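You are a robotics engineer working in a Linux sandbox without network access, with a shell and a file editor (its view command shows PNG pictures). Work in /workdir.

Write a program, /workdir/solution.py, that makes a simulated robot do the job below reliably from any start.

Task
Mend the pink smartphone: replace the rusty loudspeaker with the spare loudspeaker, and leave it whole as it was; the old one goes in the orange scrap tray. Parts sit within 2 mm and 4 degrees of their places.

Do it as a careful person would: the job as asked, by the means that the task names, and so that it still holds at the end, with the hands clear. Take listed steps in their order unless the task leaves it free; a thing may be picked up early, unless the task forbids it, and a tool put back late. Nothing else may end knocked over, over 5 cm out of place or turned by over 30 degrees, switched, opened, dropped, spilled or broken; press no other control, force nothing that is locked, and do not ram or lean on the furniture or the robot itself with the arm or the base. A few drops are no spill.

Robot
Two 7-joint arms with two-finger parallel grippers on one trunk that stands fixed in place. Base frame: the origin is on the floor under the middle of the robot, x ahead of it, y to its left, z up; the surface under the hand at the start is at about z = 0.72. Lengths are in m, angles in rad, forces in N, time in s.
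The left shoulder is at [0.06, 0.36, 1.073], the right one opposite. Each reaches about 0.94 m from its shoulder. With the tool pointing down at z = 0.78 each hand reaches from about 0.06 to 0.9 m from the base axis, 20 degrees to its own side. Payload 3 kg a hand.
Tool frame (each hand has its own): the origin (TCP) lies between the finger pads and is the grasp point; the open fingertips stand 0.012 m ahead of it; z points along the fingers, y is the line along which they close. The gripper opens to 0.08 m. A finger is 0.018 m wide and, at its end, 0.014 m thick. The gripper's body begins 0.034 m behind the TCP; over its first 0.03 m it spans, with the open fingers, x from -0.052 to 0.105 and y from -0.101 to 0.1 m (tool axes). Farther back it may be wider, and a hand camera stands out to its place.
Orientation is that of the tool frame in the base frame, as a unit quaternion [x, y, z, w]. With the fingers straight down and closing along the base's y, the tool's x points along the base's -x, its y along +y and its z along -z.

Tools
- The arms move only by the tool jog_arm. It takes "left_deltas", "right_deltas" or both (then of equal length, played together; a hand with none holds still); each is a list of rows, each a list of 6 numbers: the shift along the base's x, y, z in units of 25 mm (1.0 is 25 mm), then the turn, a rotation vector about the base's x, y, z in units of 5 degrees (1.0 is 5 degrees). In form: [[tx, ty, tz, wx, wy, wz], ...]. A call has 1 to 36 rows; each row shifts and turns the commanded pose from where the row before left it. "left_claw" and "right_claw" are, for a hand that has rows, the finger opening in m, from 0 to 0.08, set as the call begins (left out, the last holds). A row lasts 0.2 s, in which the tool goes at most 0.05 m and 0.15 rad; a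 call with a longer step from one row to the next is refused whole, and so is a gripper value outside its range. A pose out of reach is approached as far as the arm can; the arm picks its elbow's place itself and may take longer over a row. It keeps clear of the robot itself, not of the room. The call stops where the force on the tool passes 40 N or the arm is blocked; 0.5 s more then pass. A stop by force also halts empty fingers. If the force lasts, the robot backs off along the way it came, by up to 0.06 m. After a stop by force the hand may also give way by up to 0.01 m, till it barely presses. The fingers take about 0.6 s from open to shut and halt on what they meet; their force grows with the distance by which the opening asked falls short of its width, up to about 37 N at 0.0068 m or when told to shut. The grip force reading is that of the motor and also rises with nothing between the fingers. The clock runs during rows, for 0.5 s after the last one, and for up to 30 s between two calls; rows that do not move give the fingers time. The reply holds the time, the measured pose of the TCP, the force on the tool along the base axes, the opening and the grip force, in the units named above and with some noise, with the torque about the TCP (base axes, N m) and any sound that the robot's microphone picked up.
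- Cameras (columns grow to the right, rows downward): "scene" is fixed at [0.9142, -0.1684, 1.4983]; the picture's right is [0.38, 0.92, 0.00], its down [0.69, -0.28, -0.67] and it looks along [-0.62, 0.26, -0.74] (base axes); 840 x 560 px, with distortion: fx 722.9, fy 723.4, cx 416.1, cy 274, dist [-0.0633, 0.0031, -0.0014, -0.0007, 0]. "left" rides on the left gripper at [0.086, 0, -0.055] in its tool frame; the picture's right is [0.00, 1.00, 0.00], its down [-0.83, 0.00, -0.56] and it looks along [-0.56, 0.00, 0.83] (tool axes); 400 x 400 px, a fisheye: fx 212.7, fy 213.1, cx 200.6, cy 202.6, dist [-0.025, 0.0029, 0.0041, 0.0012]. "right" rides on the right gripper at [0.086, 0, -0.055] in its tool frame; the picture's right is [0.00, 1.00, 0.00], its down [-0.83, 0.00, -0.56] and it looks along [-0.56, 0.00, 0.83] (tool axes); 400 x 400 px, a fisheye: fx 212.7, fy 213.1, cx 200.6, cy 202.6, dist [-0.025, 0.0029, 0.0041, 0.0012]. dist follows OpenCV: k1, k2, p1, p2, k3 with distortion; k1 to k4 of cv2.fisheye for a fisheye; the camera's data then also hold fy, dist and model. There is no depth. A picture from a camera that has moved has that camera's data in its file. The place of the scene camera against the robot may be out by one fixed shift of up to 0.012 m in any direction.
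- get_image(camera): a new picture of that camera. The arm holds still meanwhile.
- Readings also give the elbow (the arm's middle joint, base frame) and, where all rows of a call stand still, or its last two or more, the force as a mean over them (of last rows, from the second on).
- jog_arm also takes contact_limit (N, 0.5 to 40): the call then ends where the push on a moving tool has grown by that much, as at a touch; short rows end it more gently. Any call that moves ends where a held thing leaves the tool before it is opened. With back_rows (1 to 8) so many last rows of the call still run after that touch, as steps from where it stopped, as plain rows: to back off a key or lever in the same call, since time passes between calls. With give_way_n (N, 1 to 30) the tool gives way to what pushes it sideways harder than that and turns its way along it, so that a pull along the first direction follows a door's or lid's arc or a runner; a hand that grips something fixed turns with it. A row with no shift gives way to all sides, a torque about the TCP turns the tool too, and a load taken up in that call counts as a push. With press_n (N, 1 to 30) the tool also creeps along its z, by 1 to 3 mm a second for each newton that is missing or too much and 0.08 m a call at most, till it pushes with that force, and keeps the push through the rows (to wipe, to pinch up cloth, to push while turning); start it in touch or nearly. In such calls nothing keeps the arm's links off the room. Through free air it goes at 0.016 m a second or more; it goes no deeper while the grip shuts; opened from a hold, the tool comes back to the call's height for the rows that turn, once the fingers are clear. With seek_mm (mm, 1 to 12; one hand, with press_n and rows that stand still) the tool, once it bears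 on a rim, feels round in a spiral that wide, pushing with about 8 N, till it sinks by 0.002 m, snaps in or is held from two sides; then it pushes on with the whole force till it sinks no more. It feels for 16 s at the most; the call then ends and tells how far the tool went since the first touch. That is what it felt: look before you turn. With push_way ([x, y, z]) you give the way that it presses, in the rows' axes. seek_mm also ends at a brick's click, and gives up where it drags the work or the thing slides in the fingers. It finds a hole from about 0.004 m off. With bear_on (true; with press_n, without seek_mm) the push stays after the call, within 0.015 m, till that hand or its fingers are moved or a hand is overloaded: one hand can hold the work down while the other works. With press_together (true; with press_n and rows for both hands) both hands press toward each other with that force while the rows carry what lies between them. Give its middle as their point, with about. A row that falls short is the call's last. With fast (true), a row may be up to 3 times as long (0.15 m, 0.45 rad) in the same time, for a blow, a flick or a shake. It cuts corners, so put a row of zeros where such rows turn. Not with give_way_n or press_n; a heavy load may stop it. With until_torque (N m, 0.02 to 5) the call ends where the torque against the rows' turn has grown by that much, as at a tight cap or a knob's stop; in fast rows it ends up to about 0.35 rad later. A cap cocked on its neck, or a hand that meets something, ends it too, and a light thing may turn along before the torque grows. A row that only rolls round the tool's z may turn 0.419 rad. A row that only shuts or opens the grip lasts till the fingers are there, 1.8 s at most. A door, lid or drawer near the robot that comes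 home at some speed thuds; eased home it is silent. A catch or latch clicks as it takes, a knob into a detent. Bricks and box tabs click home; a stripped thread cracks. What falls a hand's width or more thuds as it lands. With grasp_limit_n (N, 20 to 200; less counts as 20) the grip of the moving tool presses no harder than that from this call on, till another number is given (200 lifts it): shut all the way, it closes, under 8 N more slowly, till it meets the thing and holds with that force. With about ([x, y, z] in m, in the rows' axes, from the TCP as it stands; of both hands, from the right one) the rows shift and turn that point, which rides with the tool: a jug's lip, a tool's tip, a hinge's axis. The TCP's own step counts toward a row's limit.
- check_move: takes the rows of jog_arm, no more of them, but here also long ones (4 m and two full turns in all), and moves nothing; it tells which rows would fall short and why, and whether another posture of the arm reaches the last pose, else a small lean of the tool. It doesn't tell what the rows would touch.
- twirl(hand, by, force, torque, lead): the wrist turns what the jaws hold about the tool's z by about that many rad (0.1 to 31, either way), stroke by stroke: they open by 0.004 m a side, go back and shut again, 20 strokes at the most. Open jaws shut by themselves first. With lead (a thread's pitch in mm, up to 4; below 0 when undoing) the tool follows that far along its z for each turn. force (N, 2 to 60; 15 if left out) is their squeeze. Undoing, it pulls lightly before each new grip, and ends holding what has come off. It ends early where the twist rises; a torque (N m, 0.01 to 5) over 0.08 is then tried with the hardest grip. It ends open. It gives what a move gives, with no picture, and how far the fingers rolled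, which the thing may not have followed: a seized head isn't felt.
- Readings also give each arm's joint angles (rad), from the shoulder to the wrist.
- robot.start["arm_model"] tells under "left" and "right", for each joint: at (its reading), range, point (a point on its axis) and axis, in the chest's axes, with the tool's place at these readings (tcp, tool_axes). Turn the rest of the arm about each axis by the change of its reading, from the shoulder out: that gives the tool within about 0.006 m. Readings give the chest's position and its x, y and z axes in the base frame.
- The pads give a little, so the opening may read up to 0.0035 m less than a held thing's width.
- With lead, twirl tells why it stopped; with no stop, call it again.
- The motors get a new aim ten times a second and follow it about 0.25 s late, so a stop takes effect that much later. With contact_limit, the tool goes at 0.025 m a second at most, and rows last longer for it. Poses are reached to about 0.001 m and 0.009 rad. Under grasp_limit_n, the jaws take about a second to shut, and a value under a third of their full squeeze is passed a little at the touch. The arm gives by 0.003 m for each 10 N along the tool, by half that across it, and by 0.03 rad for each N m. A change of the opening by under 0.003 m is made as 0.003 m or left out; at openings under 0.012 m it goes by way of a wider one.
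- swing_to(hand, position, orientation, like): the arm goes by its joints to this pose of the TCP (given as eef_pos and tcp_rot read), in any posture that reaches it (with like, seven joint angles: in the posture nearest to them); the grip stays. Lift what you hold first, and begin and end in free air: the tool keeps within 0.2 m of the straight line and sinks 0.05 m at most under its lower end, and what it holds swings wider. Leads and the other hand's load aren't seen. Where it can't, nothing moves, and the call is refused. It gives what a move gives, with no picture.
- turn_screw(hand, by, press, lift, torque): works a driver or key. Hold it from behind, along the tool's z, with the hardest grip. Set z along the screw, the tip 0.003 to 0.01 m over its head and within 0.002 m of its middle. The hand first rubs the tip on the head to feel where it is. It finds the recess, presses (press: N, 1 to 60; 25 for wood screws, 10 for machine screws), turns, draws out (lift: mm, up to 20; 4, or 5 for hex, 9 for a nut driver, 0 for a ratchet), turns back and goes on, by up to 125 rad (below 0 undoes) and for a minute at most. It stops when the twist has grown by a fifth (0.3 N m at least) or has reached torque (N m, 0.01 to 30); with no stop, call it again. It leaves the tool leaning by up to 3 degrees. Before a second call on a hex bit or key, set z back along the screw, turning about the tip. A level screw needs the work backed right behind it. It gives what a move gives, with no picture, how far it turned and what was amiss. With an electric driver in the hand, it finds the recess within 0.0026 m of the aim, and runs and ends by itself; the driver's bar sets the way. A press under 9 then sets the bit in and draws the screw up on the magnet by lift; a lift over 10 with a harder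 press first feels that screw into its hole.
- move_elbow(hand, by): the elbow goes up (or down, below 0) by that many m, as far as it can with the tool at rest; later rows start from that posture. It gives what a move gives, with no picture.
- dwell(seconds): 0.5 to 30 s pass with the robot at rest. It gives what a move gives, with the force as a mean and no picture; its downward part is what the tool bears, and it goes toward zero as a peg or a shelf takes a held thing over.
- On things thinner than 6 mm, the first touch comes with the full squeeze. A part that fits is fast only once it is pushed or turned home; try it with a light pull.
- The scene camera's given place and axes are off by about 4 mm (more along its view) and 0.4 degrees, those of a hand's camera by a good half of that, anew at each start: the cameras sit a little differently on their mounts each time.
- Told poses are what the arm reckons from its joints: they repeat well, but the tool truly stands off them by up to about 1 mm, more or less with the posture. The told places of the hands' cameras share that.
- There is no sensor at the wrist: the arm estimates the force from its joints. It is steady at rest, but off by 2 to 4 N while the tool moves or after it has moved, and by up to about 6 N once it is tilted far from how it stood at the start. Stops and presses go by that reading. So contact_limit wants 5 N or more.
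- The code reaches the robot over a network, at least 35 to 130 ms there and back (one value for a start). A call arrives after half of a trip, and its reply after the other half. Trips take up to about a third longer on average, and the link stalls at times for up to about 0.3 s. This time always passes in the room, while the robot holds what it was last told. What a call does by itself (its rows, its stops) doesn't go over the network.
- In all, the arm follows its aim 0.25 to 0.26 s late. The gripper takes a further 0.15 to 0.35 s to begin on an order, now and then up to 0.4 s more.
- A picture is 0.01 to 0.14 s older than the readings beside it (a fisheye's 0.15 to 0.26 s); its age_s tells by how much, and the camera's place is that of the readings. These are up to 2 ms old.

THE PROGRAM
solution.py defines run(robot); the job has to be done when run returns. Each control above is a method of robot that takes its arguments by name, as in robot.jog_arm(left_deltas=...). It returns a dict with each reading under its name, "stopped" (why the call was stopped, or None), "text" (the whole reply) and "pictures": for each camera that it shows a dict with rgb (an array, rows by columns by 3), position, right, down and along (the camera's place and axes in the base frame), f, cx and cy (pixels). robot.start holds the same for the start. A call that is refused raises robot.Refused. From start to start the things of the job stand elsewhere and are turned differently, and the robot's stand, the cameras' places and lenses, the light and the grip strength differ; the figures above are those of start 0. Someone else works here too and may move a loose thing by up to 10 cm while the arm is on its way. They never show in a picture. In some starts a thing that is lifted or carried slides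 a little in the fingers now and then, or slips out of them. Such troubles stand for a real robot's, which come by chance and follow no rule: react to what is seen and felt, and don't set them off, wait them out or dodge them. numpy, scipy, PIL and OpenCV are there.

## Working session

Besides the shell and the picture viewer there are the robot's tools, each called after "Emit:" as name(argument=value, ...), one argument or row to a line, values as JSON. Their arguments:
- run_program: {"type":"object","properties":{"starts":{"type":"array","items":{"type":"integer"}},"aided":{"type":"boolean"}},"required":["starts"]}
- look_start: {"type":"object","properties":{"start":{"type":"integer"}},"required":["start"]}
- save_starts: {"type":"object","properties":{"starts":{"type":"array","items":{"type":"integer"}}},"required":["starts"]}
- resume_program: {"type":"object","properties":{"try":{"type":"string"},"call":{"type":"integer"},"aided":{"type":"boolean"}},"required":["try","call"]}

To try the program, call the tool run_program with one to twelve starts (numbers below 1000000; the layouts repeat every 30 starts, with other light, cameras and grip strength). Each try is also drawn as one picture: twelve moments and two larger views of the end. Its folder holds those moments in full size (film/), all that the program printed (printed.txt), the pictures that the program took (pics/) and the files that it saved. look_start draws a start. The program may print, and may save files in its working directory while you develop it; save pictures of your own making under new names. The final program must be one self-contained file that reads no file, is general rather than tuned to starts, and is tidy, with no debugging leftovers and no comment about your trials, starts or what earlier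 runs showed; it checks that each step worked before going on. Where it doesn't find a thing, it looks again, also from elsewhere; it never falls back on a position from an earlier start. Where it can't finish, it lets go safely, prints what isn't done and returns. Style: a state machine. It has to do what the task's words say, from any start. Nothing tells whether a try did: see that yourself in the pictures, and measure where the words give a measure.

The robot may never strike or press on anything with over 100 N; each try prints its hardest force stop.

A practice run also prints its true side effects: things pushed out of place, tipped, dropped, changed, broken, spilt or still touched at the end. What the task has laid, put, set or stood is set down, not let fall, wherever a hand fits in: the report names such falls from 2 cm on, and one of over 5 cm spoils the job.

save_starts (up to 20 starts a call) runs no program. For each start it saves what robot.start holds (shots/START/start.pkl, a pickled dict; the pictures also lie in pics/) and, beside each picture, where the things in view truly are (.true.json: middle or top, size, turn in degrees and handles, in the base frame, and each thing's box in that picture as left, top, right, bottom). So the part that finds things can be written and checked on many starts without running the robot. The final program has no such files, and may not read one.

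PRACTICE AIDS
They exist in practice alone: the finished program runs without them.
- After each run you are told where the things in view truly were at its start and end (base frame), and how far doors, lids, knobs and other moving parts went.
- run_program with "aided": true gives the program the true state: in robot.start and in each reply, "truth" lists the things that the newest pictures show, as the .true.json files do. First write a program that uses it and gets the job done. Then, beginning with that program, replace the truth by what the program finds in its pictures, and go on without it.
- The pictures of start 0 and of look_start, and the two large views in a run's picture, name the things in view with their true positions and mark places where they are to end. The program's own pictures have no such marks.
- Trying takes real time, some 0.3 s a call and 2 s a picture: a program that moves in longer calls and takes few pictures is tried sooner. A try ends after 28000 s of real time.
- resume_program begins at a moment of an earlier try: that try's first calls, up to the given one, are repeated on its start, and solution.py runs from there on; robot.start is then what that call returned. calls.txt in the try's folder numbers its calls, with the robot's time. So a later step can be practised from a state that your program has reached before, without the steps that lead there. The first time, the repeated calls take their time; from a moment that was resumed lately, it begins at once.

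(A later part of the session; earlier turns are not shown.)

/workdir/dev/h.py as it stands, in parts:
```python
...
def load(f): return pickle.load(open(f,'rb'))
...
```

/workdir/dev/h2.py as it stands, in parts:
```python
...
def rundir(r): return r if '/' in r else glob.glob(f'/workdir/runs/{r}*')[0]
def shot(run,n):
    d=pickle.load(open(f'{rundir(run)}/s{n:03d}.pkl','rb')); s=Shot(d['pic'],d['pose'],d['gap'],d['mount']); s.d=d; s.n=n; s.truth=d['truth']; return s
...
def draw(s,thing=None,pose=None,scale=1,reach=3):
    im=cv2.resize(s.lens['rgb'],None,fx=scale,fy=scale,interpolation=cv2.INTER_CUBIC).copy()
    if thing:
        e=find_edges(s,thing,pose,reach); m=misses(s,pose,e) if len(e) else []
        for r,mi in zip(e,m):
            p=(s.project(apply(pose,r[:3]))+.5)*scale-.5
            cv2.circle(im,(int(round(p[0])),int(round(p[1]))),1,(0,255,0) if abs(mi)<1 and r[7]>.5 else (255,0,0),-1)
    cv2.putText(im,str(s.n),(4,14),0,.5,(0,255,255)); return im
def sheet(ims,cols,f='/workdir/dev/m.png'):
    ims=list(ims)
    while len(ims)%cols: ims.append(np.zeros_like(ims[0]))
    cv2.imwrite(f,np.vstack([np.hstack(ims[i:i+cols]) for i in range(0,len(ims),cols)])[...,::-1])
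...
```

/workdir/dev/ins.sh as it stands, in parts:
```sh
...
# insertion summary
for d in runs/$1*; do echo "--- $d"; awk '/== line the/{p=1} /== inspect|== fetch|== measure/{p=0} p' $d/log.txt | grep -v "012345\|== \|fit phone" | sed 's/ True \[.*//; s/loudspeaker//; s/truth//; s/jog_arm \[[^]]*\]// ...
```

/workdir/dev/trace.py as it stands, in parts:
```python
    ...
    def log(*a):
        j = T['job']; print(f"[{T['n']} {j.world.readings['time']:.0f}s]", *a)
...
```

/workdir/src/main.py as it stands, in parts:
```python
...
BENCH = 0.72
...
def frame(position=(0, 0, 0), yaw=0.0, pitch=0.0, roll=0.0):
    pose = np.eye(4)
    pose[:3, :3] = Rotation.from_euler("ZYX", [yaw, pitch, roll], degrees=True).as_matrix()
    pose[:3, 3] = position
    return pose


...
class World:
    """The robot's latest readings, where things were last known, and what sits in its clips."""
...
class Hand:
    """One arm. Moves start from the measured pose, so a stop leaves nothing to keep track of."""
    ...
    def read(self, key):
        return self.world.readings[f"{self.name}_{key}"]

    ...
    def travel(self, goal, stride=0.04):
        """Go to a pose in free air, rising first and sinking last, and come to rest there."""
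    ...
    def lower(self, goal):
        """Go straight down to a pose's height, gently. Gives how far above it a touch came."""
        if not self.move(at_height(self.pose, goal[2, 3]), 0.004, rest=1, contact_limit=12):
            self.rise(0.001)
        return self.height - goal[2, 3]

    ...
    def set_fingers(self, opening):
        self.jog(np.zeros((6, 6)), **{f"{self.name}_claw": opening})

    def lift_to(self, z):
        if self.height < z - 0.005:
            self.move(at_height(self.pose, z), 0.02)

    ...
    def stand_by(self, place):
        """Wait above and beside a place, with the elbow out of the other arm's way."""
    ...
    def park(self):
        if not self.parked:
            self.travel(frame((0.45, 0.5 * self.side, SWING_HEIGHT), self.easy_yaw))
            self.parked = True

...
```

```bash
cd /workdir; for r in 6 13; do echo "--- $r"; awk '/DROP in .bring the spare/{n++} n>=2' runs/021_start$r/log.txt | grep -v "== " | sed 's/loudspeaker//; s/the force on the tool passed its limit/F/' | cut -c1-190 | head -24; done
```

```text
--- 6
  DROP in 'bring the spare' at [-17. -90.  46.]
bring the spare: the spare  slipped out of the fingers
[296 437s]   fit spare  [294, 296] 012345 (368.1 -20.1 733.2|1.6 0.8 0.8) d (-0.6 -0.5 3.2|1.6 0.8 0.8) q=1.00 truth [0.368, -0.02, 0.737] 1.0 t0 
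[296 437s]   fit spare  [294, 296] 0125 (368.2 -20.2 733.3|1.5 0.0 0.0) d (0.1 -0.1 0.1|-0.1 0.0 0.0) q=1.00 truth [0.368, -0.02, 0.737] 1.0 t0 
[299 440s]   fit spare  [299] 015 (368.3 -20.5 733.3|1.7 0.0 0.0) d (0.1 -0.2 0.0|0.2 0.0 0.0) q=1.00 truth [0.368, -0.02, 0.737] 1.0 t0 
[301 443s]    ! jog_arm ['right_deltas'] ['stopped in row 3 (right hand): F at 40 N (the readings are from after the stop); the commanded pose is ']
fetch the spare: the right hand did not get to its place
[307 450s]   fit spare  [305, 307] 012345 (368.2 -19.9 732.9|1.3 -0.2 -0.5) d (0.0 -0.9 2.9|1.3 -0.2 -0.5) q=0.99 truth [0.368, -0.02, 0.737] 1.0 t0 
[307 450s]   fit spare  [305, 307] 0125 (368.2 -19.8 732.9|1.4 0.0 0.0) d (-0.0 0.1 -0.1|0.1 0.0 0.0) q=1.00 truth [0.368, -0.02, 0.737] 1.0 t0 
press the spare: the spare  does not lie on its seat
[311 454s]   fit spare  [309, 311] 012345 (368.1 -20.0 734.0|1.5 0.6 -1.8) d (-0.1 -1.4 4.0|1.5 0.6 -1.8) q=1.00 truth [0.368, -0.02, 0.737] 1.0 t0 
[311 454s]   fit spare  [309, 311] 0125 (368.2 -19.8 734.0|1.3 0.0 0.0) d (0.1 0.2 -0.0|-0.2 0.0 0.0) q=1.00 truth [0.368, -0.02, 0.737] 1.0 t0 
[313 456s]   fit spare  [313] 015 (368.2 -20.8 734.0|1.3 0.0 0.0) d (-0.0 -1.0 0.0|0.1 0.0 0.0) q=0.99 truth [0.368, -0.02, 0.737] 1.0 t0 
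[316 461s]    ! jog_arm ['right_deltas'] ['stopped in row 2 (right hand): F at 41 N (the readings are from after the stop); the commanded pose is ']
[317 462s]    right align (369.4 -16.7 765.1|91.3 -0.1 -0.4) err (0.1 -1.3 6.6|-0.1 -0.1 -0.4) F [-1.7, -7.9, 20.4] gap 0.0616  
[318 464s]    ! jog_arm ['right_deltas'] ["stopped in row 3 (right hand): the force on the tool changed by as much as was asked; the commanded pose now lies on the row's line, as far "]
[319 464s]    right lower (369.5 -16.4 766.0|91.1 -0.2 -0.7) err (0.4 -1.4 17.5|-0.2 -0.2 -0.7) F [-0.2, -0.9, 0.8] gap 0.0618 0.01750492821295957 
fetch the spare: something is in the fingers' way at the spare 
[325 470s]   fit spare  [323, 325] 012345 (368.3 -20.0 732.6|1.6 -0.1 0.3) d (0.1 -1.4 2.6|1.6 -0.1 0.3) q=0.99 truth [0.368, -0.02, 0.737] 1.0 t0 
[325 470s]   fit spare  [323, 325] 0125 (368.3 -20.0 732.6|1.6 0.0 0.0) d (-0.0 -0.0 -0.0|0.0 0.0 0.0) q=1.00 truth [0.368, -0.02, 0.737] 1.0 t0 
press the spare: the spare  does not lie on its seat
[329 475s]   fit spare  [327, 329] 012345 (368.8 -19.6 732.5|1.3 0.2 -0.0) d (-0.7 -0.9 2.5|1.3 0.2 -0.0) q=0.96 truth [0.368, -0.02, 0.737] 1.0 t0 
[329 475s]   fit spare  [327, 329] 0125 (368.8 -19.6 732.5|1.2 0.0 0.0) d (0.0 -0.0 -0.0|-0.0 0.0 0.0) q=0.96 truth [0.368, -0.02, 0.737] 1.0 t0 
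[331 477s]   fit spare  [331] 015 (368.3 -19.4 732.5|1.5 0.0 0.0) d (-0.5 0.3 0.0|0.2 0.0 0.0) q=1.00 truth [0.368, -0.02, 0.737] 1.0 t0 
--- 13
  DROP in 'bring the spare' at [-13. -69.  46.]
bring the spare: the spare  slipped out of the fingers
[281 385s]   fit spare  [279, 281] 012345 (524.8 -243.0 727.1|58.2 -14.8 8.9) d (1.6 1.2 5.1|2.2 -14.8 8.9) q=1.00 truth [0.525, -0.244, 0.731] 60.0 t18 
[281 385s]   fit spare  [279, 281] 01245 (525.5 -243.4 727.3|58.2 -15.2 -0.0) d (0.1 -0.8 0.2|0.0 -0.5 -0.0) q=1.00 truth [0.525, -0.244, 0.731] 60.0 t18 
[286 391s]   fit spare  [284, 286] 012345 (524.8 -242.8 727.5|58.6 -14.4 9.0) d (0.2 -1.6 5.5|-5.4 -14.4 9.0) q=0.98 truth [0.525, -0.244, 0.731] 60.0 t18 
[286 391s]   fit spare  [284, 286] 012345 (524.8 -242.8 727.5|58.6 -14.4 9.1) d (0.0 0.0 -0.0|-0.1 -0.1 0.1) q=0.98 truth [0.525, -0.244, 0.731] 60.0 t18 
[289 395s]   fit spare  [289] 015 (525.1 -242.6 727.5|58.6 -14.4 9.1) d (0.3 -0.2 -0.0|0.0 0.0 0.0) q=0.85 truth [0.525, -0.244, 0.731] 60.0 t18 
[293 400s]    right align (523.6 -246.1 755.1|150.8 -0.0 -15.6) err (-0.4 -0.8 3.4|-0.1 0.0 -0.9) F [-1.7, -2.3, 28.0] gap 0.0619  
[294 402s]    ! jog_arm ['right_deltas'] ['stopped in row 3 (right hand): F at 41 N (the readings are from after the stop); the commanded pose is ']
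[295 402s]    right lower (524.1 -246.4 755.4|150.8 -0.1 -15.9) err (-1.0 -3.4 13.4|-0.2 -0.1 -1.3) F [2.2, 1.5, -0.5] gap 0.0619 0.01381886915706576 
fetch the spare: something is in the fingers' way at the spare 
[301 409s]   fit spare  [299, 301] 012345 (524.3 -242.7 726.2|58.4 -14.1 9.2) d (1.2 -0.8 4.2|-5.6 -14.1 9.2) q=0.90 truth [0.525, -0.245, 0.731] 60.0 t18 
[301 409s]   fit spare  [299, 301] 012345 (524.3 -242.7 726.2|58.4 -14.2 9.3) d (0.0 -0.0 0.0|-0.0 -0.1 0.1) q=0.91 truth [0.525, -0.245, 0.731] 60.0 t18 
press the spare: the spare  does not lie on its seat
[305 413s]   fit spare  [303, 305] 012345 (524.6 -243.3 726.9|58.3 -13.9 8.2) d (0.9 -1.8 4.9|-5.7 -13.9 8.2) q=0.97 truth [0.525, -0.245, 0.731] 60.0 t18 
[305 413s]   fit spare  [303, 305] 01245 (525.3 -243.7 727.5|58.5 -13.4 -0.0) d (0.1 -0.8 0.6|0.1 0.5 0.0) q=0.86 truth [0.525, -0.245, 0.731] 60.0 t18 
[308 417s]   fit spare  [308] 015 (526.4 -244.4 727.5|59.1 -13.4 -0.2) d (-0.0 -1.3 0.0|0.6 0.0 -0.0) q=0.65 truth [0.525, -0.245, 0.731] 60.0 t18 
[312 423s]    right align (521.4 -245.2 756.0|149.3 0.0 -14.2) err (-0.1 -1.2 4.3|0.2 -0.0 -0.8) F [-4.6, -0.9, 33.5] gap 0.0621  
[313 424s]    ! jog_arm ['right_deltas'] ['stopped in row 2 (right hand): F at 44 N (the readings are from after the stop); the commanded pose is ']
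[314 424s]    right lower (521.6 -245.0 756.0|149.2 -0.0 -14.4) err (-0.2 -3.7 14.0|0.2 -0.1 -1.0) F [1.2, 0.3, 1.9] gap 0.0619 0.014446237275319351 
fetch the spare: something is in the fingers' way at the spare 
[320 431s]   fit spare  [318, 320] 012345 (524.9 -243.6 727.4|58.2 -13.9 8.4) d (-0.0 -2.1 5.4|-5.8 -13.9 8.4) q=0.98 truth [0.525, -0.245, 0.731] 60.0 t17 
[320 431s]   fit spare  [318, 320] 01245 (525.5 -244.0 727.4|58.3 -12.5 -0.0) d (-0.1 -0.8 0.1|0.1 1.4 0.0) q=0.90 truth [0.525, -0.245, 0.731] 60.0 t17 
press the spare: the spare  does not lie on its seat
```

```bash
cd /workdir && echo "--- 11"; grep -n -B8 -A2 "unclip the rusty one: the right hand did not" runs/021_start11/log.txt | cut -c1-210; awk '/DROP in .scrap the rusty/{n++} n>=2' runs/021_start11/log.txt | grep -v "== " | sed 's/loudspeaker//; s/the force on the tool passed its limit/F/' | cut -c1-190 | head -30; echo "--- 15"; awk '/DROP in .scrap the rusty/{n++} n>=1' runs/021_start15/log.txt | grep -v "== " | sed 's/loudspeaker//; s/the force on the tool passed its limit/F/' | cut -c1-190 | head -36
```

```text
--- 11
31-[110 161s]    left align (449.3 11.3 768.6|-89.7 -19.9 -0.3) err (0.1 0.2 0.1|0.1 0.1 -0.3) F [0.9, -0.4, -1.3] gap 0.0679  
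32-[111 163s]    left lower (449.3 11.5 750.4|-89.7 -19.9 -0.3) err (-0.2 0.2 -0.1|0.1 0.1 -0.3) F [1.1, 0.5, -0.5] gap 0.0679 -9.999999999998899e-05 
33-[117 167s]    left push (449.8 11.7 749.4|-89.8 -20.1 0.0)  F [-1.2, 4.8, 20.1] gap 0.0679 True [-0.6  1.2  1.   2.2 -1.6  0.6 -0. ]
34-[120 171s]   fit rusty loudspeaker [120] 015 (450.0 -80.0 754.0|-0.0 0.0 0.0) d (0.5 0.7 0.0|-0.2 0.0 0.0) q=1.00 truth [0.45, -0.08, 0.757] 0.0 t0 
35-[124 176s]    right align (449.9 -80.1 778.7|90.1 0.1 -0.2) err (-0.1 0.1 0.2|0.1 0.1 -0.2) F [0.2, -0.2, -0.4] gap 0.0619  
36-[125 178s]    right lower (449.9 -80.6 767.6|90.1 0.1 -0.2) err (-0.6 0.1 -0.9|0.1 0.1 -0.2) F [1.9, 0.3, -0.5] gap 0.0619 -0.0009000000000000119 
37-[126 180s]    ! jog_arm ['right_deltas'] ['heard: pop']
38-[127 181s]    ! jog_arm ['right_deltas'] ['stopped in row 2 (left hand): the force on the tool passed its limit at 40 N (the readings are from after the stop); the commanded pose is n']
39:unclip the rusty one: the right hand did not get to its place
40-[129 184s]    ! jog_arm ['right_deltas'] ["stopped in row 4 (right hand): the force on the tool changed by as much as was asked; the commanded pose now lies on the row's line, as far "]
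41-[130 184s]    right lower (449.6 -80.8 770.9|89.8 -0.1 0.1) err (-0.2 0.4 2.3|-0.1 -0.1 0.1) F [0.8, -1.5, -0.4] gap 0.0488 0.002292960880515338 
  DROP in 'scrap the rusty one' at [-21. 105.  48.]
scrap the rusty one: the rusty  slipped out of the fingers
[198 263s]   fit rusty  [196, 198] 012345 (430.8 73.7 773.5|2.0 -25.4 31.9) d (2.8 -1.0 5.3|3.5 -25.4 31.8) q=0.24 truth [0.426, 0.082, 0.723] 193.0 t180 
[198 263s]   fit rusty  [196, 198] 012345 (430.9 73.6 773.6|1.7 -25.7 32.5) d (0.1 0.0 0.1|-0.1 -0.4 0.5) q=0.24 truth [0.426, 0.082, 0.723] 193.0 t180 
[206 280s]    ! jog_arm ['right_deltas'] ['stopped in row 7 (right hand): F at 40 N (the readings are from after the stop); the commanded pose is ']
looking for the rusty : the right hand did not get to its place
looking for the rusty : the right hand did not get to its place
[219 307s]   fit rusty  [217, 219] 012345 (768.5 -220.5 736.0|90.3 -2.0 0.1) d (-0.8 -6.1 1.0|2.3 -2.0 0.1) q=0.13 truth [0.426, 0.082, 0.723] 193.0 t180 
[219 307s]   fit rusty  [217, 219] 0125 (768.5 -220.5 735.8|90.5 0.0 0.0) d (-0.0 0.0 -0.2|0.3 0.0 0.0) q=0.13 truth [0.426, 0.082, 0.723] 193.0 t180 
[223 314s]   fit rusty  [221, 223] 012345 (353.6 -391.6 735.0|-160.0 0.0 0.0) d (0.0 0.0 0.0|-0.0 0.0 0.0) q=0.00 truth [0.426, 0.082, 0.723] 193.0 t180 
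[223 314s]   fit rusty  [221, 223] 0125 (353.6 -391.6 735.0|-160.0 0.0 0.0) d (0.0 0.0 0.0|-0.0 0.0 0.0) q=0.00 truth [0.426, 0.082, 0.723] 193.0 t180 
check the tray: the rusty  is nowhere to be seen
[233 333s]   fit rusty  [231, 233] 012345 (430.3 69.0 762.2|7.7 -8.5 -27.2) d (2.5 -5.7 -5.9|9.2 -8.6 -27.3) q=0.25 truth [0.426, 0.082, 0.723] 193.0 t180 
[233 333s]   fit rusty  [231, 233] 012345 (430.5 69.0 762.2|7.8 -9.2 -27.9) d (0.2 -0.0 0.0|-0.2 -0.6 -0.7) q=0.24 truth [0.426, 0.082, 0.723] 193.0 t180 
[244 354s]   fit rusty  [242, 244] 012345 (759.6 -127.9 736.2|-88.5 0.2 0.2) d (-0.3 -2.3 1.2|7.5 0.2 0.2) q=0.10 truth [0.426, 0.082, 0.723] 193.0 t180 
[244 354s]   fit rusty  [242, 244] 0125 (759.6 -128.0 736.2|-88.5 0.0 0.0) d (0.0 -0.0 -0.1|0.0 0.0 0.0) q=0.10 truth [0.426, 0.082, 0.723] 193.0 t180 
[247 359s]    ! jog_arm ['right_deltas'] ['stopped in row 4 (right hand): F at 40 N (the readings are from after the stop); the commanded pose is ']
looking for the rusty : the right hand did not get to its place
[258 388s]    ! jog_arm ['right_deltas'] ['stopped in row 4 (right hand): F at 40 N (the readings are from after the stop); the commanded pose is ']
looking for the rusty : the right hand did not get to its place
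regain the rusty one: the rusty  is nowhere to be seen
scrap the rusty one: the right hand is empty
[268 409s]   fit rusty  [266, 268] 012345 (425.9 61.4 776.4|4.2 2.6 -66.4) d (-1.7 -13.4 8.2|5.6 2.6 -66.4) q=0.20 truth [0.426, 0.082, 0.723] 193.0 t180 
[268 409s]   fit rusty  [266, 268] 012345 (425.0 62.3 775.8|4.4 3.2 -60.9) d (-0.8 0.9 0.7|0.6 0.0 5.4) q=0.20 truth [0.426, 0.082, 0.723] 193.0 t180 
[279 430s]   fit rusty  [277, 279] 012345 (784.8 -131.5 730.0|-97.5 0.7 0.4) d (0.6 -1.8 -5.0|-1.5 0.7 0.4) q=0.11 truth [0.426, 0.082, 0.723] 193.0 t180 
[279 430s]   fit rusty  [277, 279] 0125 (784.8 -131.5 729.9|-97.4 0.0 0.0) d (0.0 -0.1 -0.1|0.1 0.0 0.0) q=0.11 truth [0.426, 0.082, 0.723] 193.0 t180 
[291 461s]   fit rusty  [289, 291] 012345 (790.2 -221.3 739.0|82.8 -1.7 0.3) d (0.1 -7.3 4.0|2.8 -1.7 0.3) q=0.13 truth [0.426, 0.082, 0.723] 193.0 t180 
[291 461s]   fit rusty  [289, 291] 0125 (790.2 -221.2 739.2|83.0 0.0 0.0) d (0.1 -0.0 0.1|0.2 0.0 0.0) q=0.13 truth [0.426, 0.082, 0.723] 193.0 t180 
check the tray: the rusty  is nowhere to be seen
[301 481s]   fit rusty  [299, 301] 012345 (430.5 68.1 762.2|6.5 -11.6 -33.5) d (2.7 -6.5 -5.9|7.9 -11.7 -33.6) q=0.24 truth [0.426, 0.082, 0.723] 193.0 t180 
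--- 15
  DROP in 'scrap the rusty one' at [-17.  86.  46.]
scrap the rusty one: the rusty  slipped out of the fingers
[190 274s]   fit rusty  [188, 190] 012345 (535.2 14.0 736.7|-7.6 -11.9 -16.7) d (3.1 8.4 -29.0|-7.5 -12.0 -16.7) q=0.27 truth [0.531, 0.038, 0.73] -78.0 t90 
[190 274s]   fit rusty  [188, 190] 012345 (535.0 15.4 734.3|-11.9 -15.5 -14.3) d (-0.9 2.0 -1.8|-5.0 -2.3 1.5) q=0.29 truth [0.531, 0.038, 0.73] -78.0 t90 
[205 302s]   fit rusty  [203, 205] 012345 (600.9 -104.6 740.9|92.0 37.1 -25.6) d (9.6 3.2 5.9|-20.0 37.1 -25.6) q=0.17 truth [0.531, 0.038, 0.73] -78.0 t90 
[205 302s]   fit rusty  [203, 205] 012345 (601.0 -104.6 741.3|92.0 36.6 -25.7) d (-0.3 -0.2 0.3|-0.2 -0.5 -0.1) q=0.16 truth [0.531, 0.038, 0.73] -78.0 t90 
looking for the rusty : the right hand did not get to its place
looking for the rusty : the right hand did not get to its place
[222 334s]   fit rusty  [220, 222] 012345 (509.8 49.9 735.2|-76.0 -17.4 -35.9) d (4.1 -17.1 0.2|20.0 -17.4 -35.9) q=0.23 truth [0.531, 0.038, 0.73] -78.0 t90 
[222 334s]   fit rusty  [220, 222] 012345 (509.4 49.9 735.2|-76.0 -16.5 -36.9) d (-0.1 -0.3 -0.1|0.5 0.7 -1.0) q=0.24 truth [0.531, 0.038, 0.73] -78.0 t90 
check the tray: the rusty  is nowhere to be seen
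[227 341s]   fit rusty  [225, 227] 012345 (535.0 14.1 735.3|-6.0 -7.6 -18.2) d (2.8 8.5 -30.5|-5.8 -7.7 -18.1) q=0.26 truth [0.531, 0.038, 0.73] -78.0 t90 
[227 341s]   fit rusty  [225, 227] 012345 (534.6 15.6 733.2|-10.0 -12.4 -15.8) d (-0.8 2.0 -1.5|-5.2 -3.3 1.8) q=0.27 truth [0.531, 0.038, 0.73] -78.0 t90 
[242 368s]   fit rusty  [240, 242] 012345 (600.6 -104.9 741.4|90.9 39.5 -26.3) d (9.4 2.4 6.4|-21.1 39.5 -26.3) q=0.16 truth [0.531, 0.038, 0.73] -78.0 t90 
[242 368s]   fit rusty  [240, 242] 012345 (600.5 -104.4 741.0|91.0 36.9 -26.4) d (0.7 0.0 -0.0|-1.1 -2.4 -0.1) q=0.16 truth [0.531, 0.038, 0.73] -78.0 t90 
looking for the rusty : the right hand did not get to its place
looking for the rusty : the right hand did not get to its place
regain the rusty one: the rusty  is nowhere to be seen
scrap the rusty one: the right hand is empty
[259 400s]   fit rusty  [257, 259] 012345 (536.0 13.5 736.5|-5.4 -8.9 -18.7) d (3.8 7.9 -29.3|-5.3 -9.0 -18.6) q=0.27 truth [0.531, 0.038, 0.73] -78.0 t90 
[259 400s]   fit rusty  [257, 259] 012345 (535.9 13.3 737.1|-5.4 -10.5 -18.7) d (-0.0 -0.4 0.5|-0.5 -1.4 0.0) q=0.26 truth [0.531, 0.038, 0.73] -78.0 t90 
looking for the rusty : the right hand did not get to its place
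looking for the rusty : the right hand did not get to its place
[285 453s]   fit rusty  [283, 285] 012345 (533.2 52.3 731.3|-89.1 7.3 7.5) d (-0.7 3.4 -3.7|6.9 7.3 7.5) q=0.23 truth [0.531, 0.038, 0.73] -78.0 t90 
[285 453s]   fit rusty  [283, 285] 01245 (534.3 52.1 731.3|-89.5 5.8 -0.0) d (0.2 1.1 0.0|-0.4 -1.6 0.0) q=0.23 truth [0.531, 0.038, 0.73] -78.0 t90 
check the tray: the rusty  is nowhere to be seen
[290 460s]   fit rusty  [288, 290] 012345 (535.1 14.2 736.0|-7.0 -10.6 -16.7) d (2.9 8.6 -29.7|-6.8 -10.6 -16.6) q=0.26 truth [0.531, 0.038, 0.73] -78.0 t90 
[290 460s]   fit rusty  [288, 290] 012345 (534.6 15.6 733.3|-10.4 -13.3 -15.3) d (-1.2 2.1 -2.1|-4.0 -1.7 0.7) q=0.27 truth [0.531, 0.038, 0.73] -78.0 t90 
[303 485s]   fit rusty  [301, 303] 012345 (677.3 -6.5 776.7|77.1 -3.3 1.4) d (7.6 -30.4 41.7|-10.9 -3.3 1.4) q=0.08 truth [0.531, 0.038, 0.73] -78.0 t90 
[303 485s]   fit rusty  [301, 303] 01245 (680.6 -6.6 781.3|77.2 -3.4 -0.0) d (0.8 -3.2 4.5|0.1 -0.2 -0.0) q=0.08 truth [0.531, 0.038, 0.73] -78.0 t90 
[307 489s]   fit rusty  [305, 307] 012345 (709.6 -14.5 741.6|76.1 3.5 -5.3) d (-6.3 4.6 6.6|4.1 3.5 -5.3) q=0.08 truth [0.531, 0.038, 0.73] -78.0 t90 
[307 489s]   fit rusty  [305, 307] 01245 (710.8 -14.5 744.2|77.0 5.3 0.1) d (0.2 -1.2 2.6|0.9 1.7 0.0) q=0.09 truth [0.531, 0.038, 0.73] -78.0 t90 
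[315 505s]   fit rusty  [313, 315] 012345 (588.5 -120.0 719.5|102.6 -21.3 98.9) d (2.5 11.7 -15.5|-9.4 -21.3 98.9) q=0.28 truth [0.531, 0.038, 0.73] -78.0 t90 
[315 505s]   fit rusty  [313, 315] 012345 (587.5 -120.0 720.7|102.8 -21.1 106.3) d (0.6 0.9 -1.2|-0.3 0.1 7.4) q=0.29 truth [0.531, 0.038, 0.73] -78.0 t90 
looking for the rusty : the right hand did not get to its place
looking for the rusty : the right hand did not get to its place
```

```bash
cd /workdir && awk '/DROP in .bring the spare/{n++} n>=2' runs/021_start16/log.txt | grep -v "== " | sed 's/loudspeaker//; s/the force on the tool passed its limit/F/' | cut -c1-190 | head -9; echo; awk '/DROP in .bring the spare/{n++} n>=1' runs/021_start17/log.txt | grep -v "== " | sed 's/loudspeaker//' | cut -c1-190 | head -5; echo; awk '/DROP in .lay the cover/{n++} n>=2' runs/021_start6/log.txt | grep -v "== " | sed 's/loudspeaker//' | cut -c1-190 | head -26 | grep -v "fit.*012345 .*q=1.00XX"; cat > dev/v4.py <<'E'
from h2 import *
import re
def nxt(run,pat,k):
    L=open(rundir(run)+'/log.txt').read().split('\n'); idx=[i for i,l in enumerate(L) if pat in l][k]
    for l in L[idx:]:
        m=re.search(r'fit .*\[(\d+), (\d+)\]',l)
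        if m: return int(m[1]),int(m[2])
ims=[]
for run,pat,k in (('021_start11',"DROP in 'scrap",1),('021_start15',"DROP in 'scrap",0),('021_start17',"DROP in 'bring",0),('021_start16',"DROP in 'bring",1)):
    for n in nxt(run,pat,k): ims.append(draw(shot(run,n)))
sheet(ims,4)
E
cd dev; python3 v4.py
```

```text
  DROP in 'bring the spare' at [ -2. -54.  47.]
bring the spare: the spare  slipped out of the fingers
[298 416s]   fit spare  [296, 298] 012345 (498.4 -33.3 753.5|3.7 2.9 -1.1) d (-0.2 -0.5 -0.5|3.7 2.9 -1.1) q=0.94 truth [0.498, -0.034, 0.759] 4.0 t6 
[298 416s]   fit spare  [296, 298] 01245 (498.4 -33.2 753.3|3.6 2.7 -0.0) d (0.0 0.1 -0.1|-0.1 -0.1 0.0) q=0.94 truth [0.498, -0.034, 0.759] 4.0 t6 
[301 420s]   fit spare  [301] 015 (498.5 -32.0 753.3|3.0 2.7 -0.0) d (0.1 1.2 0.0|-0.6 0.0 0.0) q=0.87 truth [0.498, -0.034, 0.759] 4.0 t6 
[305 426s]    right align (498.9 -32.5 777.3|92.6 0.2 2.8) err (-0.5 0.3 -0.5|-0.4 0.2 0.1) F [0.6, -0.8, -0.6] gap 0.0618  
[306 427s]    right lower (499.1 -32.2 767.7|92.6 0.2 2.7) err (-0.2 0.1 -0.1|-0.4 0.2 -0.1) F [1.6, 0.6, 2.9] gap 0.0618 -0.0001076612139654376 
fetch the spare: the fingers missed the spare 
[315 439s]   fit spare  [313, 315] 012345 (494.7 -31.5 754.3|-1.0 1.6 40.1) d (-3.6 2.0 0.8|-4.6 -1.1 40.4) q=0.40 truth [0.497, -0.002, 0.769] 146.0 t90 

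  DROP in 'bring the spare' at [-25. -54.  46.]
bring the spare: the spare  slipped out of the fingers
[280 377s]   fit spare  [278, 280] 012345 (372.1 -39.2 770.3|9.0 -8.6 -33.0) d (-2.1 -5.3 4.2|7.5 -8.9 -33.0) q=0.29 truth [0.354, -0.036, 0.74] 0.0 t48 
[280 377s]   fit spare  [278, 280] 012345 (372.1 -39.2 770.2|8.8 -9.5 -32.8) d (-0.0 0.1 -0.1|-0.6 -0.6 0.2) q=0.28 truth [0.354, -0.036, 0.74] 0.0 t48 
[288 390s]   fit spare  [286, 288] 012345 (352.5 -36.1 735.6|6.8 -26.3 -9.9) d (2.3 -0.1 -2.4|-9.2 -26.3 -9.9) q=0.34 truth [0.354, -0.036, 0.74] 0.0 t48 

  DROP in 'lay the cover down' at [ -0. 208.  47.]
lay the cover down: the back cover slipped out of the fingers
[106 159s]   fit back cover [104, 106] 012345 (436.4 306.4 733.1|12.8 24.3 0.3) d (-1.7 1.5 11.1|-3.2 24.3 0.3) q=1.00 truth [0.438, 0.306, 0.736] 13.0 t24 
[106 159s]   fit back cover [104, 106] 01245 (436.5 306.4 732.8|12.6 24.1 -0.1) d (0.2 -0.0 -0.3|-0.2 -0.2 0.0) q=1.00 truth [0.438, 0.306, 0.736] 13.0 t24 
[111 165s]   fit back cover [109, 111] 012345 (436.6 305.9 732.1|12.5 23.9 0.1) d (-0.0 -0.4 2.1|-3.5 23.9 0.1) q=0.99 truth [0.438, 0.306, 0.736] 13.0 t24 
[111 165s]   fit back cover [109, 111] 01245 (436.6 305.9 732.1|12.5 23.8 -0.0) d (0.0 -0.0 -0.1|-0.0 -0.1 0.0) q=0.99 truth [0.438, 0.306, 0.736] 13.0 t24 
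check the laid cover: the cover does not lie flat on the bench
[114 171s]   spot (0.0 396.0 0.0|-0.0 0.0 0.0)
[119 177s]   fit back cover [117, 119] 012345 (436.5 305.5 731.9|12.4 23.6 -0.1) d (-0.2 -0.4 9.9|-3.6 23.6 -0.1) q=0.99 truth [0.438, 0.306, 0.736] 13.0 t24 
[119 177s]   fit back cover [117, 119] 01245 (436.5 305.5 732.0|12.5 23.7 0.0) d (-0.0 -0.0 0.1|0.0 0.1 0.0) q=0.99 truth [0.438, 0.306, 0.736] 13.0 t24 
[122 182s]   fit back cover [122] 015 (436.5 305.2 732.0|12.6 23.7 0.1) d (-0.1 -0.3 0.0|0.1 0.0 -0.0) q=0.85 truth [0.438, 0.306, 0.736] 13.0 t24 
[126 187s]    left align (441.5 307.0 755.4|-77.4 0.3 -19.9) err (-0.7 0.4 -0.1|0.1 0.3 0.1) F [0.4, 1.4, -0.7] gap 0.0719  
[127 189s]    ! jog_arm ['left_deltas'] ["stopped in row 4 (left hand): the force on the tool changed by as much as was asked; the commanded pose now lies on the row's line, as far a"]
[128 190s]    left lower (441.3 306.6 749.5|-77.5 0.3 -19.5) err (-0.3 -1.2 3.7|-0.0 0.4 0.5) F [-0.1, 1.9, 0.8] gap 0.0719 0.003868044413468552 
[129 191s]    ! jog_arm ['left_deltas'] ['stopped in row 1 (left hand): the force on the tool passed its limit at 40 N (the readings are from after the stop); the commanded pose is n']
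regain the cover: the fingers missed the back cover
lay the cover down: the left hand is empty
[136 200s]   fit back cover [134, 136] 012345 (446.5 308.1 732.2|12.3 23.9 0.2) d (-1.6 1.8 10.2|-3.7 23.9 0.2) q=0.95 truth [0.448, 0.308, 0.736] 12.0 t24 
[136 200s]   fit back cover [134, 136] 01245 (446.5 308.0 732.0|12.2 23.7 -0.0) d (0.1 -0.1 -0.2|-0.1 -0.2 0.0) q=0.95 truth [0.448, 0.308, 0.736] 12.0 t24 
check the laid cover: the cover does not lie flat on the bench
[139 206s]   spot (0.0 400.0 0.0|-0.0 0.0 0.0)
[144 214s]   fit back cover [142, 144] 012345 (446.2 308.2 732.1|12.2 23.9 0.1) d (-0.2 0.2 2.1|-3.8 23.9 0.1) q=0.99 truth [0.448, 0.308, 0.736] 12.0 t24 
[144 214s]   fit back cover [142, 144] 01245 (446.2 308.1 732.0|12.2 23.8 -0.0) d (0.0 -0.0 -0.1|-0.0 -0.1 0.0) q=0.99 truth [0.448, 0.308, 0.736] 12.0 t24 
[147 218s]   fit back cover [147] 015 (445.7 308.3 732.2|12.4 23.8 0.1) d (-0.5 0.3 0.0|0.2 0.0 -0.0) q=0.91 truth [0.448, 0.308, 0.736] 12.0 t24 
[151 223s]    left align (444.2 335.5 756.5|-77.8 -0.0 -19.8) err (-0.4 -0.8 0.4|-0.2 0.1 0.2) F [-0.1, 0.3, 0.4] gap 0.0719  
[152 225s]    ! jog_arm ['left_deltas'] ["stopped in row 4 (left hand): the force on the tool changed by as much as was asked; the commanded pose now lies on the row's line, as far a"]
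```

View /workdir/dev/m.png

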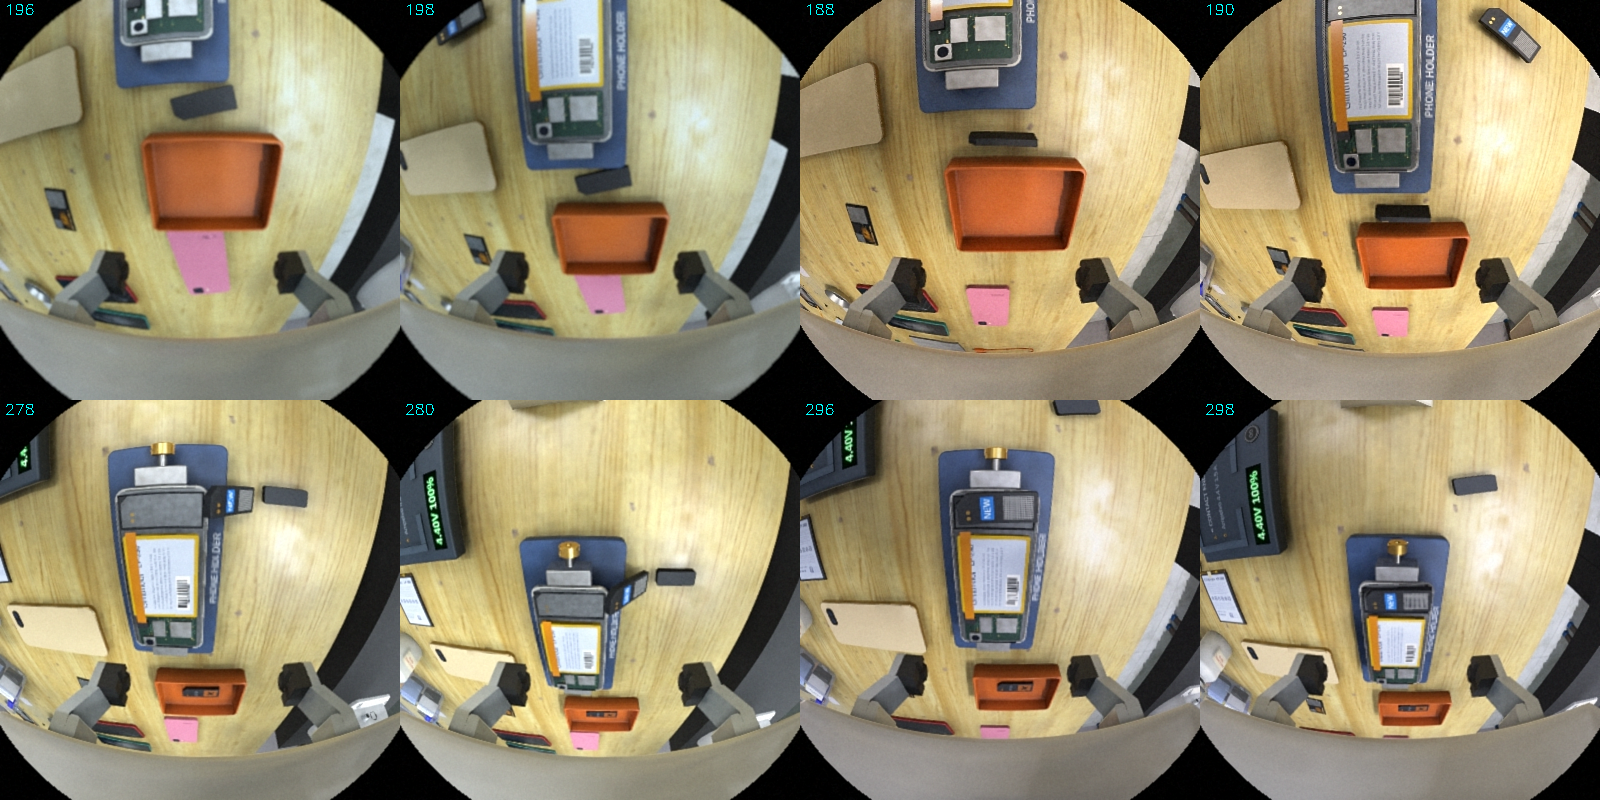

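```bash
cd /workdir && cat > dev/v5.py <<'E'
from h2 import *
s=shot('021_start17',278)
for k in ('loudspeaker rest','spare loudspeaker','orange scrap tray','phone holder','battery charger','repair ticket'):
    if k in s.truth: print(s.truth[k])
a=cv2.imread('/workdir/shots/6/pics/000_scene.png')[...,::-1]; b=cv2.imread('/workdir/shots/6/pics/000_right.png')[...,::-1]
b=cv2.resize(b,(560,560)); cv2.imwrite('m.png',np.hstack([a,b])[...,::-1])
E
cd dev; python3 v5.py; cd ..; python3 - <<'E'
import json
d=json.load(open('shots/6/pics/000_right.json')); print({k:d[k] for k in d if k in('position','right','down','along')})
E
sed -n 200,208p runs/021_start11/calls.txt
```

```text
{'name': 'loudspeaker rest', 'centre': [0.311, -0.042, 0.724], 'size': [0.014, 0.036, 0.008], 'yaw': -86.0, 'tilt': 0, 'foot_top_z': [0.72, 0.728]}
{'name': 'spare loudspeaker', 'centre': [0.354, -0.036, 0.74], 'size': [0.02, 0.05, 0.006], 'yaw': -90.0, 'tilt': 48, 'foot_top_z': [0.72, 0.761]}
{'name': 'orange scrap tray', 'centre': [0.37, 0.2, 0.732], 'size': [0.09, 0.11, 0.024], 'yaw': -90.0, 'tilt': 0, 'foot_top_z': [0.72, 0.744]}
{'name': 'phone holder', 'centre': [0.4, 0.02, 0.74], 'size': [0.19, 0.084, 0.039], 'yaw': -90.0, 'tilt': 0, 'foot_top_z': [0.72, 0.759]}
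{'name': 'battery charger', 'centre': [0.555, -0.13, 0.732], 'size': [0.13, 0.11, 0.024], 'yaw': -90.0, 'tilt': 0, 'foot_top_z': [0.72, 0.744]}
{'name': 'repair ticket', 'centre': [0.412, -0.245, 0.748], 'size': [0.12, 0.071, 0.057], 'yaw': -90.0, 'tilt': 0, 'foot_top_z': [0.72, 0.777]}
{'position': [0.5409, -0.2043, 1.0812], 'right': [0.0006, 1.0, 0.0009], 'down': [0.8257, -0.001, 0.5641], 'along': [0.5641, 0.0004, -0.8257]}
200 268.6 s jog_arm
201 268.6 s get_image
202 270.6 s jog_arm
203 272.8 s jog_arm
204 272.8 s get_image
205 277.9 s jog_arm
206 279.9 s jog_arm
207 281.9 s jog_arm
208 283.8 s jog_arm
```

View /workdir/dev/m.png

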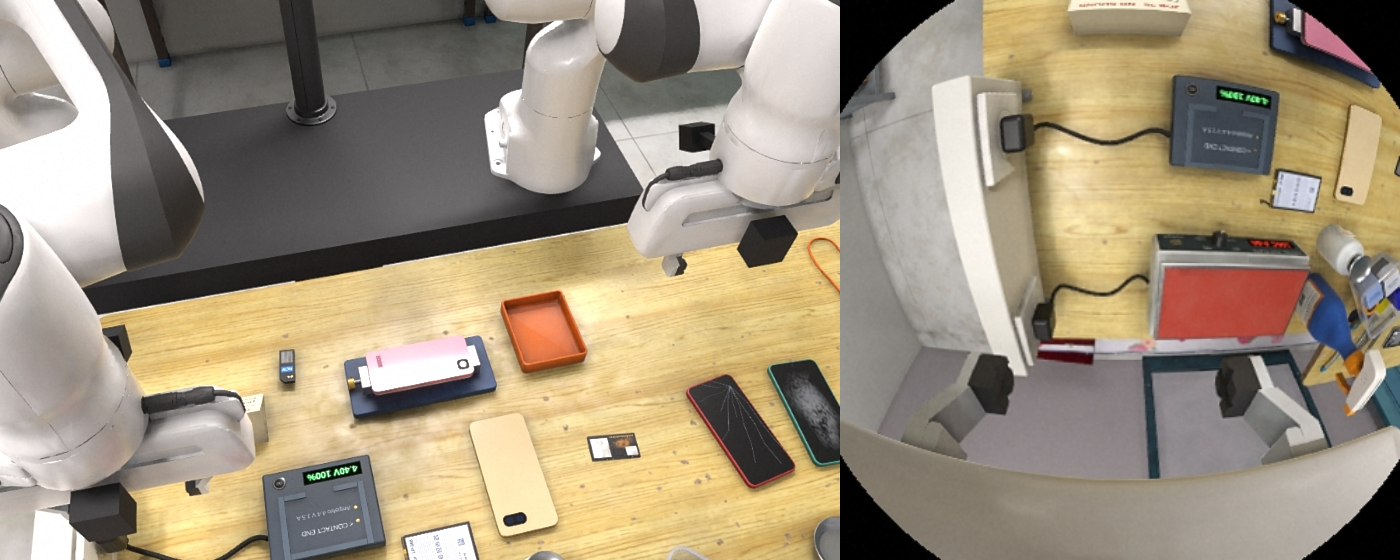

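```bash
cd /workdir && cat > dev/x_pitch.py <<'E'


def run(robot):
    w = World(robot); h = Hand(w, "left")
    h.stand_by((0.45, 0.05)); h.set_fingers(0.05)
    for p in (0, -25, -32, -38, -44, 40, 48, 55, 62):
        try:
            h.travel(frame((0.42, 0.3, BENCH + 0.07), -90, p))
            h.lower(frame((0.42, 0.3, BENCH + 0.005)))
            r = np.radians(abs(p))
            print(p, 'tcp', round((h.height - BENCH) * 1e3, 1), 'tips would be', round(12 * np.cos(r) + 9 * np.sin(r) + 1, 1), np.round(h.read('joint angles'), 1))
            h.lift_to(BENCH + 0.07)
        except Setback as e:
            print(p, e); h.lift_to(BENCH + 0.08)
    h.park()
E
cat src/main.py dev/x_pitch.py > solution.py
```

```text
(no output)
```

Emit:
run_program(
  starts=[0],
  aided=true,
)

```text
start 0: the program ran to its end; ended at 76 s after 41 calls; force stops 1, the hardest at 40 N; side effects: none; picture: runs/022_start0/film.png
truly, at the start (base frame, m): spare loudspeaker middle [0.415, -0.225, 0.731], turned -69.0 degrees; pink back cover middle [0.5, -0.03, 0.758], turned -90.0 degrees; orange scrap tray top [0.47, 0.15, 0.724], turned -90.0 degrees; battery charger plug middle [0.66, -0.408, 0.805], turned -180.0 degrees; repair ticket middle [0.512, -0.295, 0.748], turned -90.0 degrees; charge key middle [0.616, -0.225, 0.742], slid to -0.0 (shut 0.0, open 0.002); battery charger cord middle [0.672, -0.336, 0.732]; black circuit board middle [0.65, 0.185, 0.721], turned 82.0 degrees; battery charger middle [0.655, -0.18, 0.732], turned -90.0 degrees; loudspeaker rest middle [0.415, -0.225, 0.724], turned -69.0 degrees; alcohol pump dish middle [0.8, 0.035, 0.805], slid to -0.0 (shut 0.0, open 0.004); red phone middle [0.665, 0.35, 0.724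], turned 98.0 degrees; orange scrap tray middle [0.47, 0.15, 0.732], turned -90.0 degrees; gold glass back middle [0.655, 0.05, 0.728], turned -180.0 degrees; gold phone middle [0.655, 0.05, 0.723], turned -180.0 degrees; wipes box middle [0.848, 0.195, 0.761], turned 133.0 degrees
truly, at the end (base frame, m): spare loudspeaker middle [0.415, -0.225, 0.731], turned -69.0 degrees; pink back cover middle [0.5, -0.03, 0.758], turned -90.0 degrees; orange scrap tray top [0.47, 0.15, 0.724], turned -90.0 degrees; battery charger plug middle [0.66, -0.408, 0.805], turned -180.0 degrees; repair ticket middle [0.512, -0.295, 0.748], turned -90.0 degrees; charge key middle [0.616, -0.225, 0.742], slid to -0.0 (shut 0.0, open 0.002); battery charger cord middle [0.672, -0.336, 0.732]; battery charger middle [0.655, -0.18, 0.732], turned -90.0 degrees; loudspeaker rest middle [0.415, -0.225, 0.724], turned -69.0 degrees; teal phone middle [0.665, 0.46, 0.724], turned 86.0 degrees; microfibre cloth middle [0.646, 0.623, 0.723], its own corners [[0.715, 0.556, 0.723], [0.711, 0.686, 0.725], [0.581, 0.687, 0.723], [0.585, 0.558, 0.723]], 100% lying open; red phone middle [0.665, 0.35, 0.724], turned 98.0 degrees; heat dial middle [0.798, -0.175, 0.75], turned to 0.0 degrees (shut 0.0, open 270.0); phone holder middle [0.5, -0.03, 0.74], turned -90.0 degrees; phone hot plate plug middle [0.89, -0.408, 0.805], turned -180.0 degrees; flat phone battery middle [0.73, -0.057, 0.722], turned 90.0 degrees
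truly, parts that move: charge key slides from 0 (shut) to 2 (open) mm: -0 at the start, -0 to -0 on the way, -0 at the end; alcohol pump dish slides from 0 (shut) to 4 (open) mm: -0 at the start, -0 to -0 on the way, -0 at the end; heat dial turns from 0 (shut) to 270 (open) degrees: 0 at the start, 0 to 0 on the way, 0 at the end
0 tcp 13.4 tips would be 13.0 [-1.3  1.   1.1  2.6 -1.7  0.8 -0.4]
-25 tcp 15.8 tips would be 15.7 [-1.5  1.2  1.   2.6 -1.5  0.6 -0.8]
-32 tcp 16.2 tips would be 15.9 [-1.6  1.3  1.   2.6 -1.4  0.6 -0.9]
-38 tcp 19.8 tips would be 16.0 [-1.6  1.3  0.9  2.6 -1.3  0.6 -1.1]
-44 tcp 30.3 tips would be 15.9 [-1.7  1.4  1.   2.6 -1.2  0.6 -1.2]
40 tcp 16.3 tips would be 16.0 [-0.7  0.9  1.   2.5 -1.5  1.4 -0.1]
48 tcp 15.9 tips would be 15.7 [-0.5  0.9  0.9  2.4 -1.5  1.5 -0. ]
55 tcp 17.9 tips would be 15.3 [-0.4  0.9  0.9  2.3 -1.4  1.6  0. ]
62 tcp 26.2 tips would be 14.6 [-0.3  0.9  0.8  2.3 -1.4  1.7  0. ]
```

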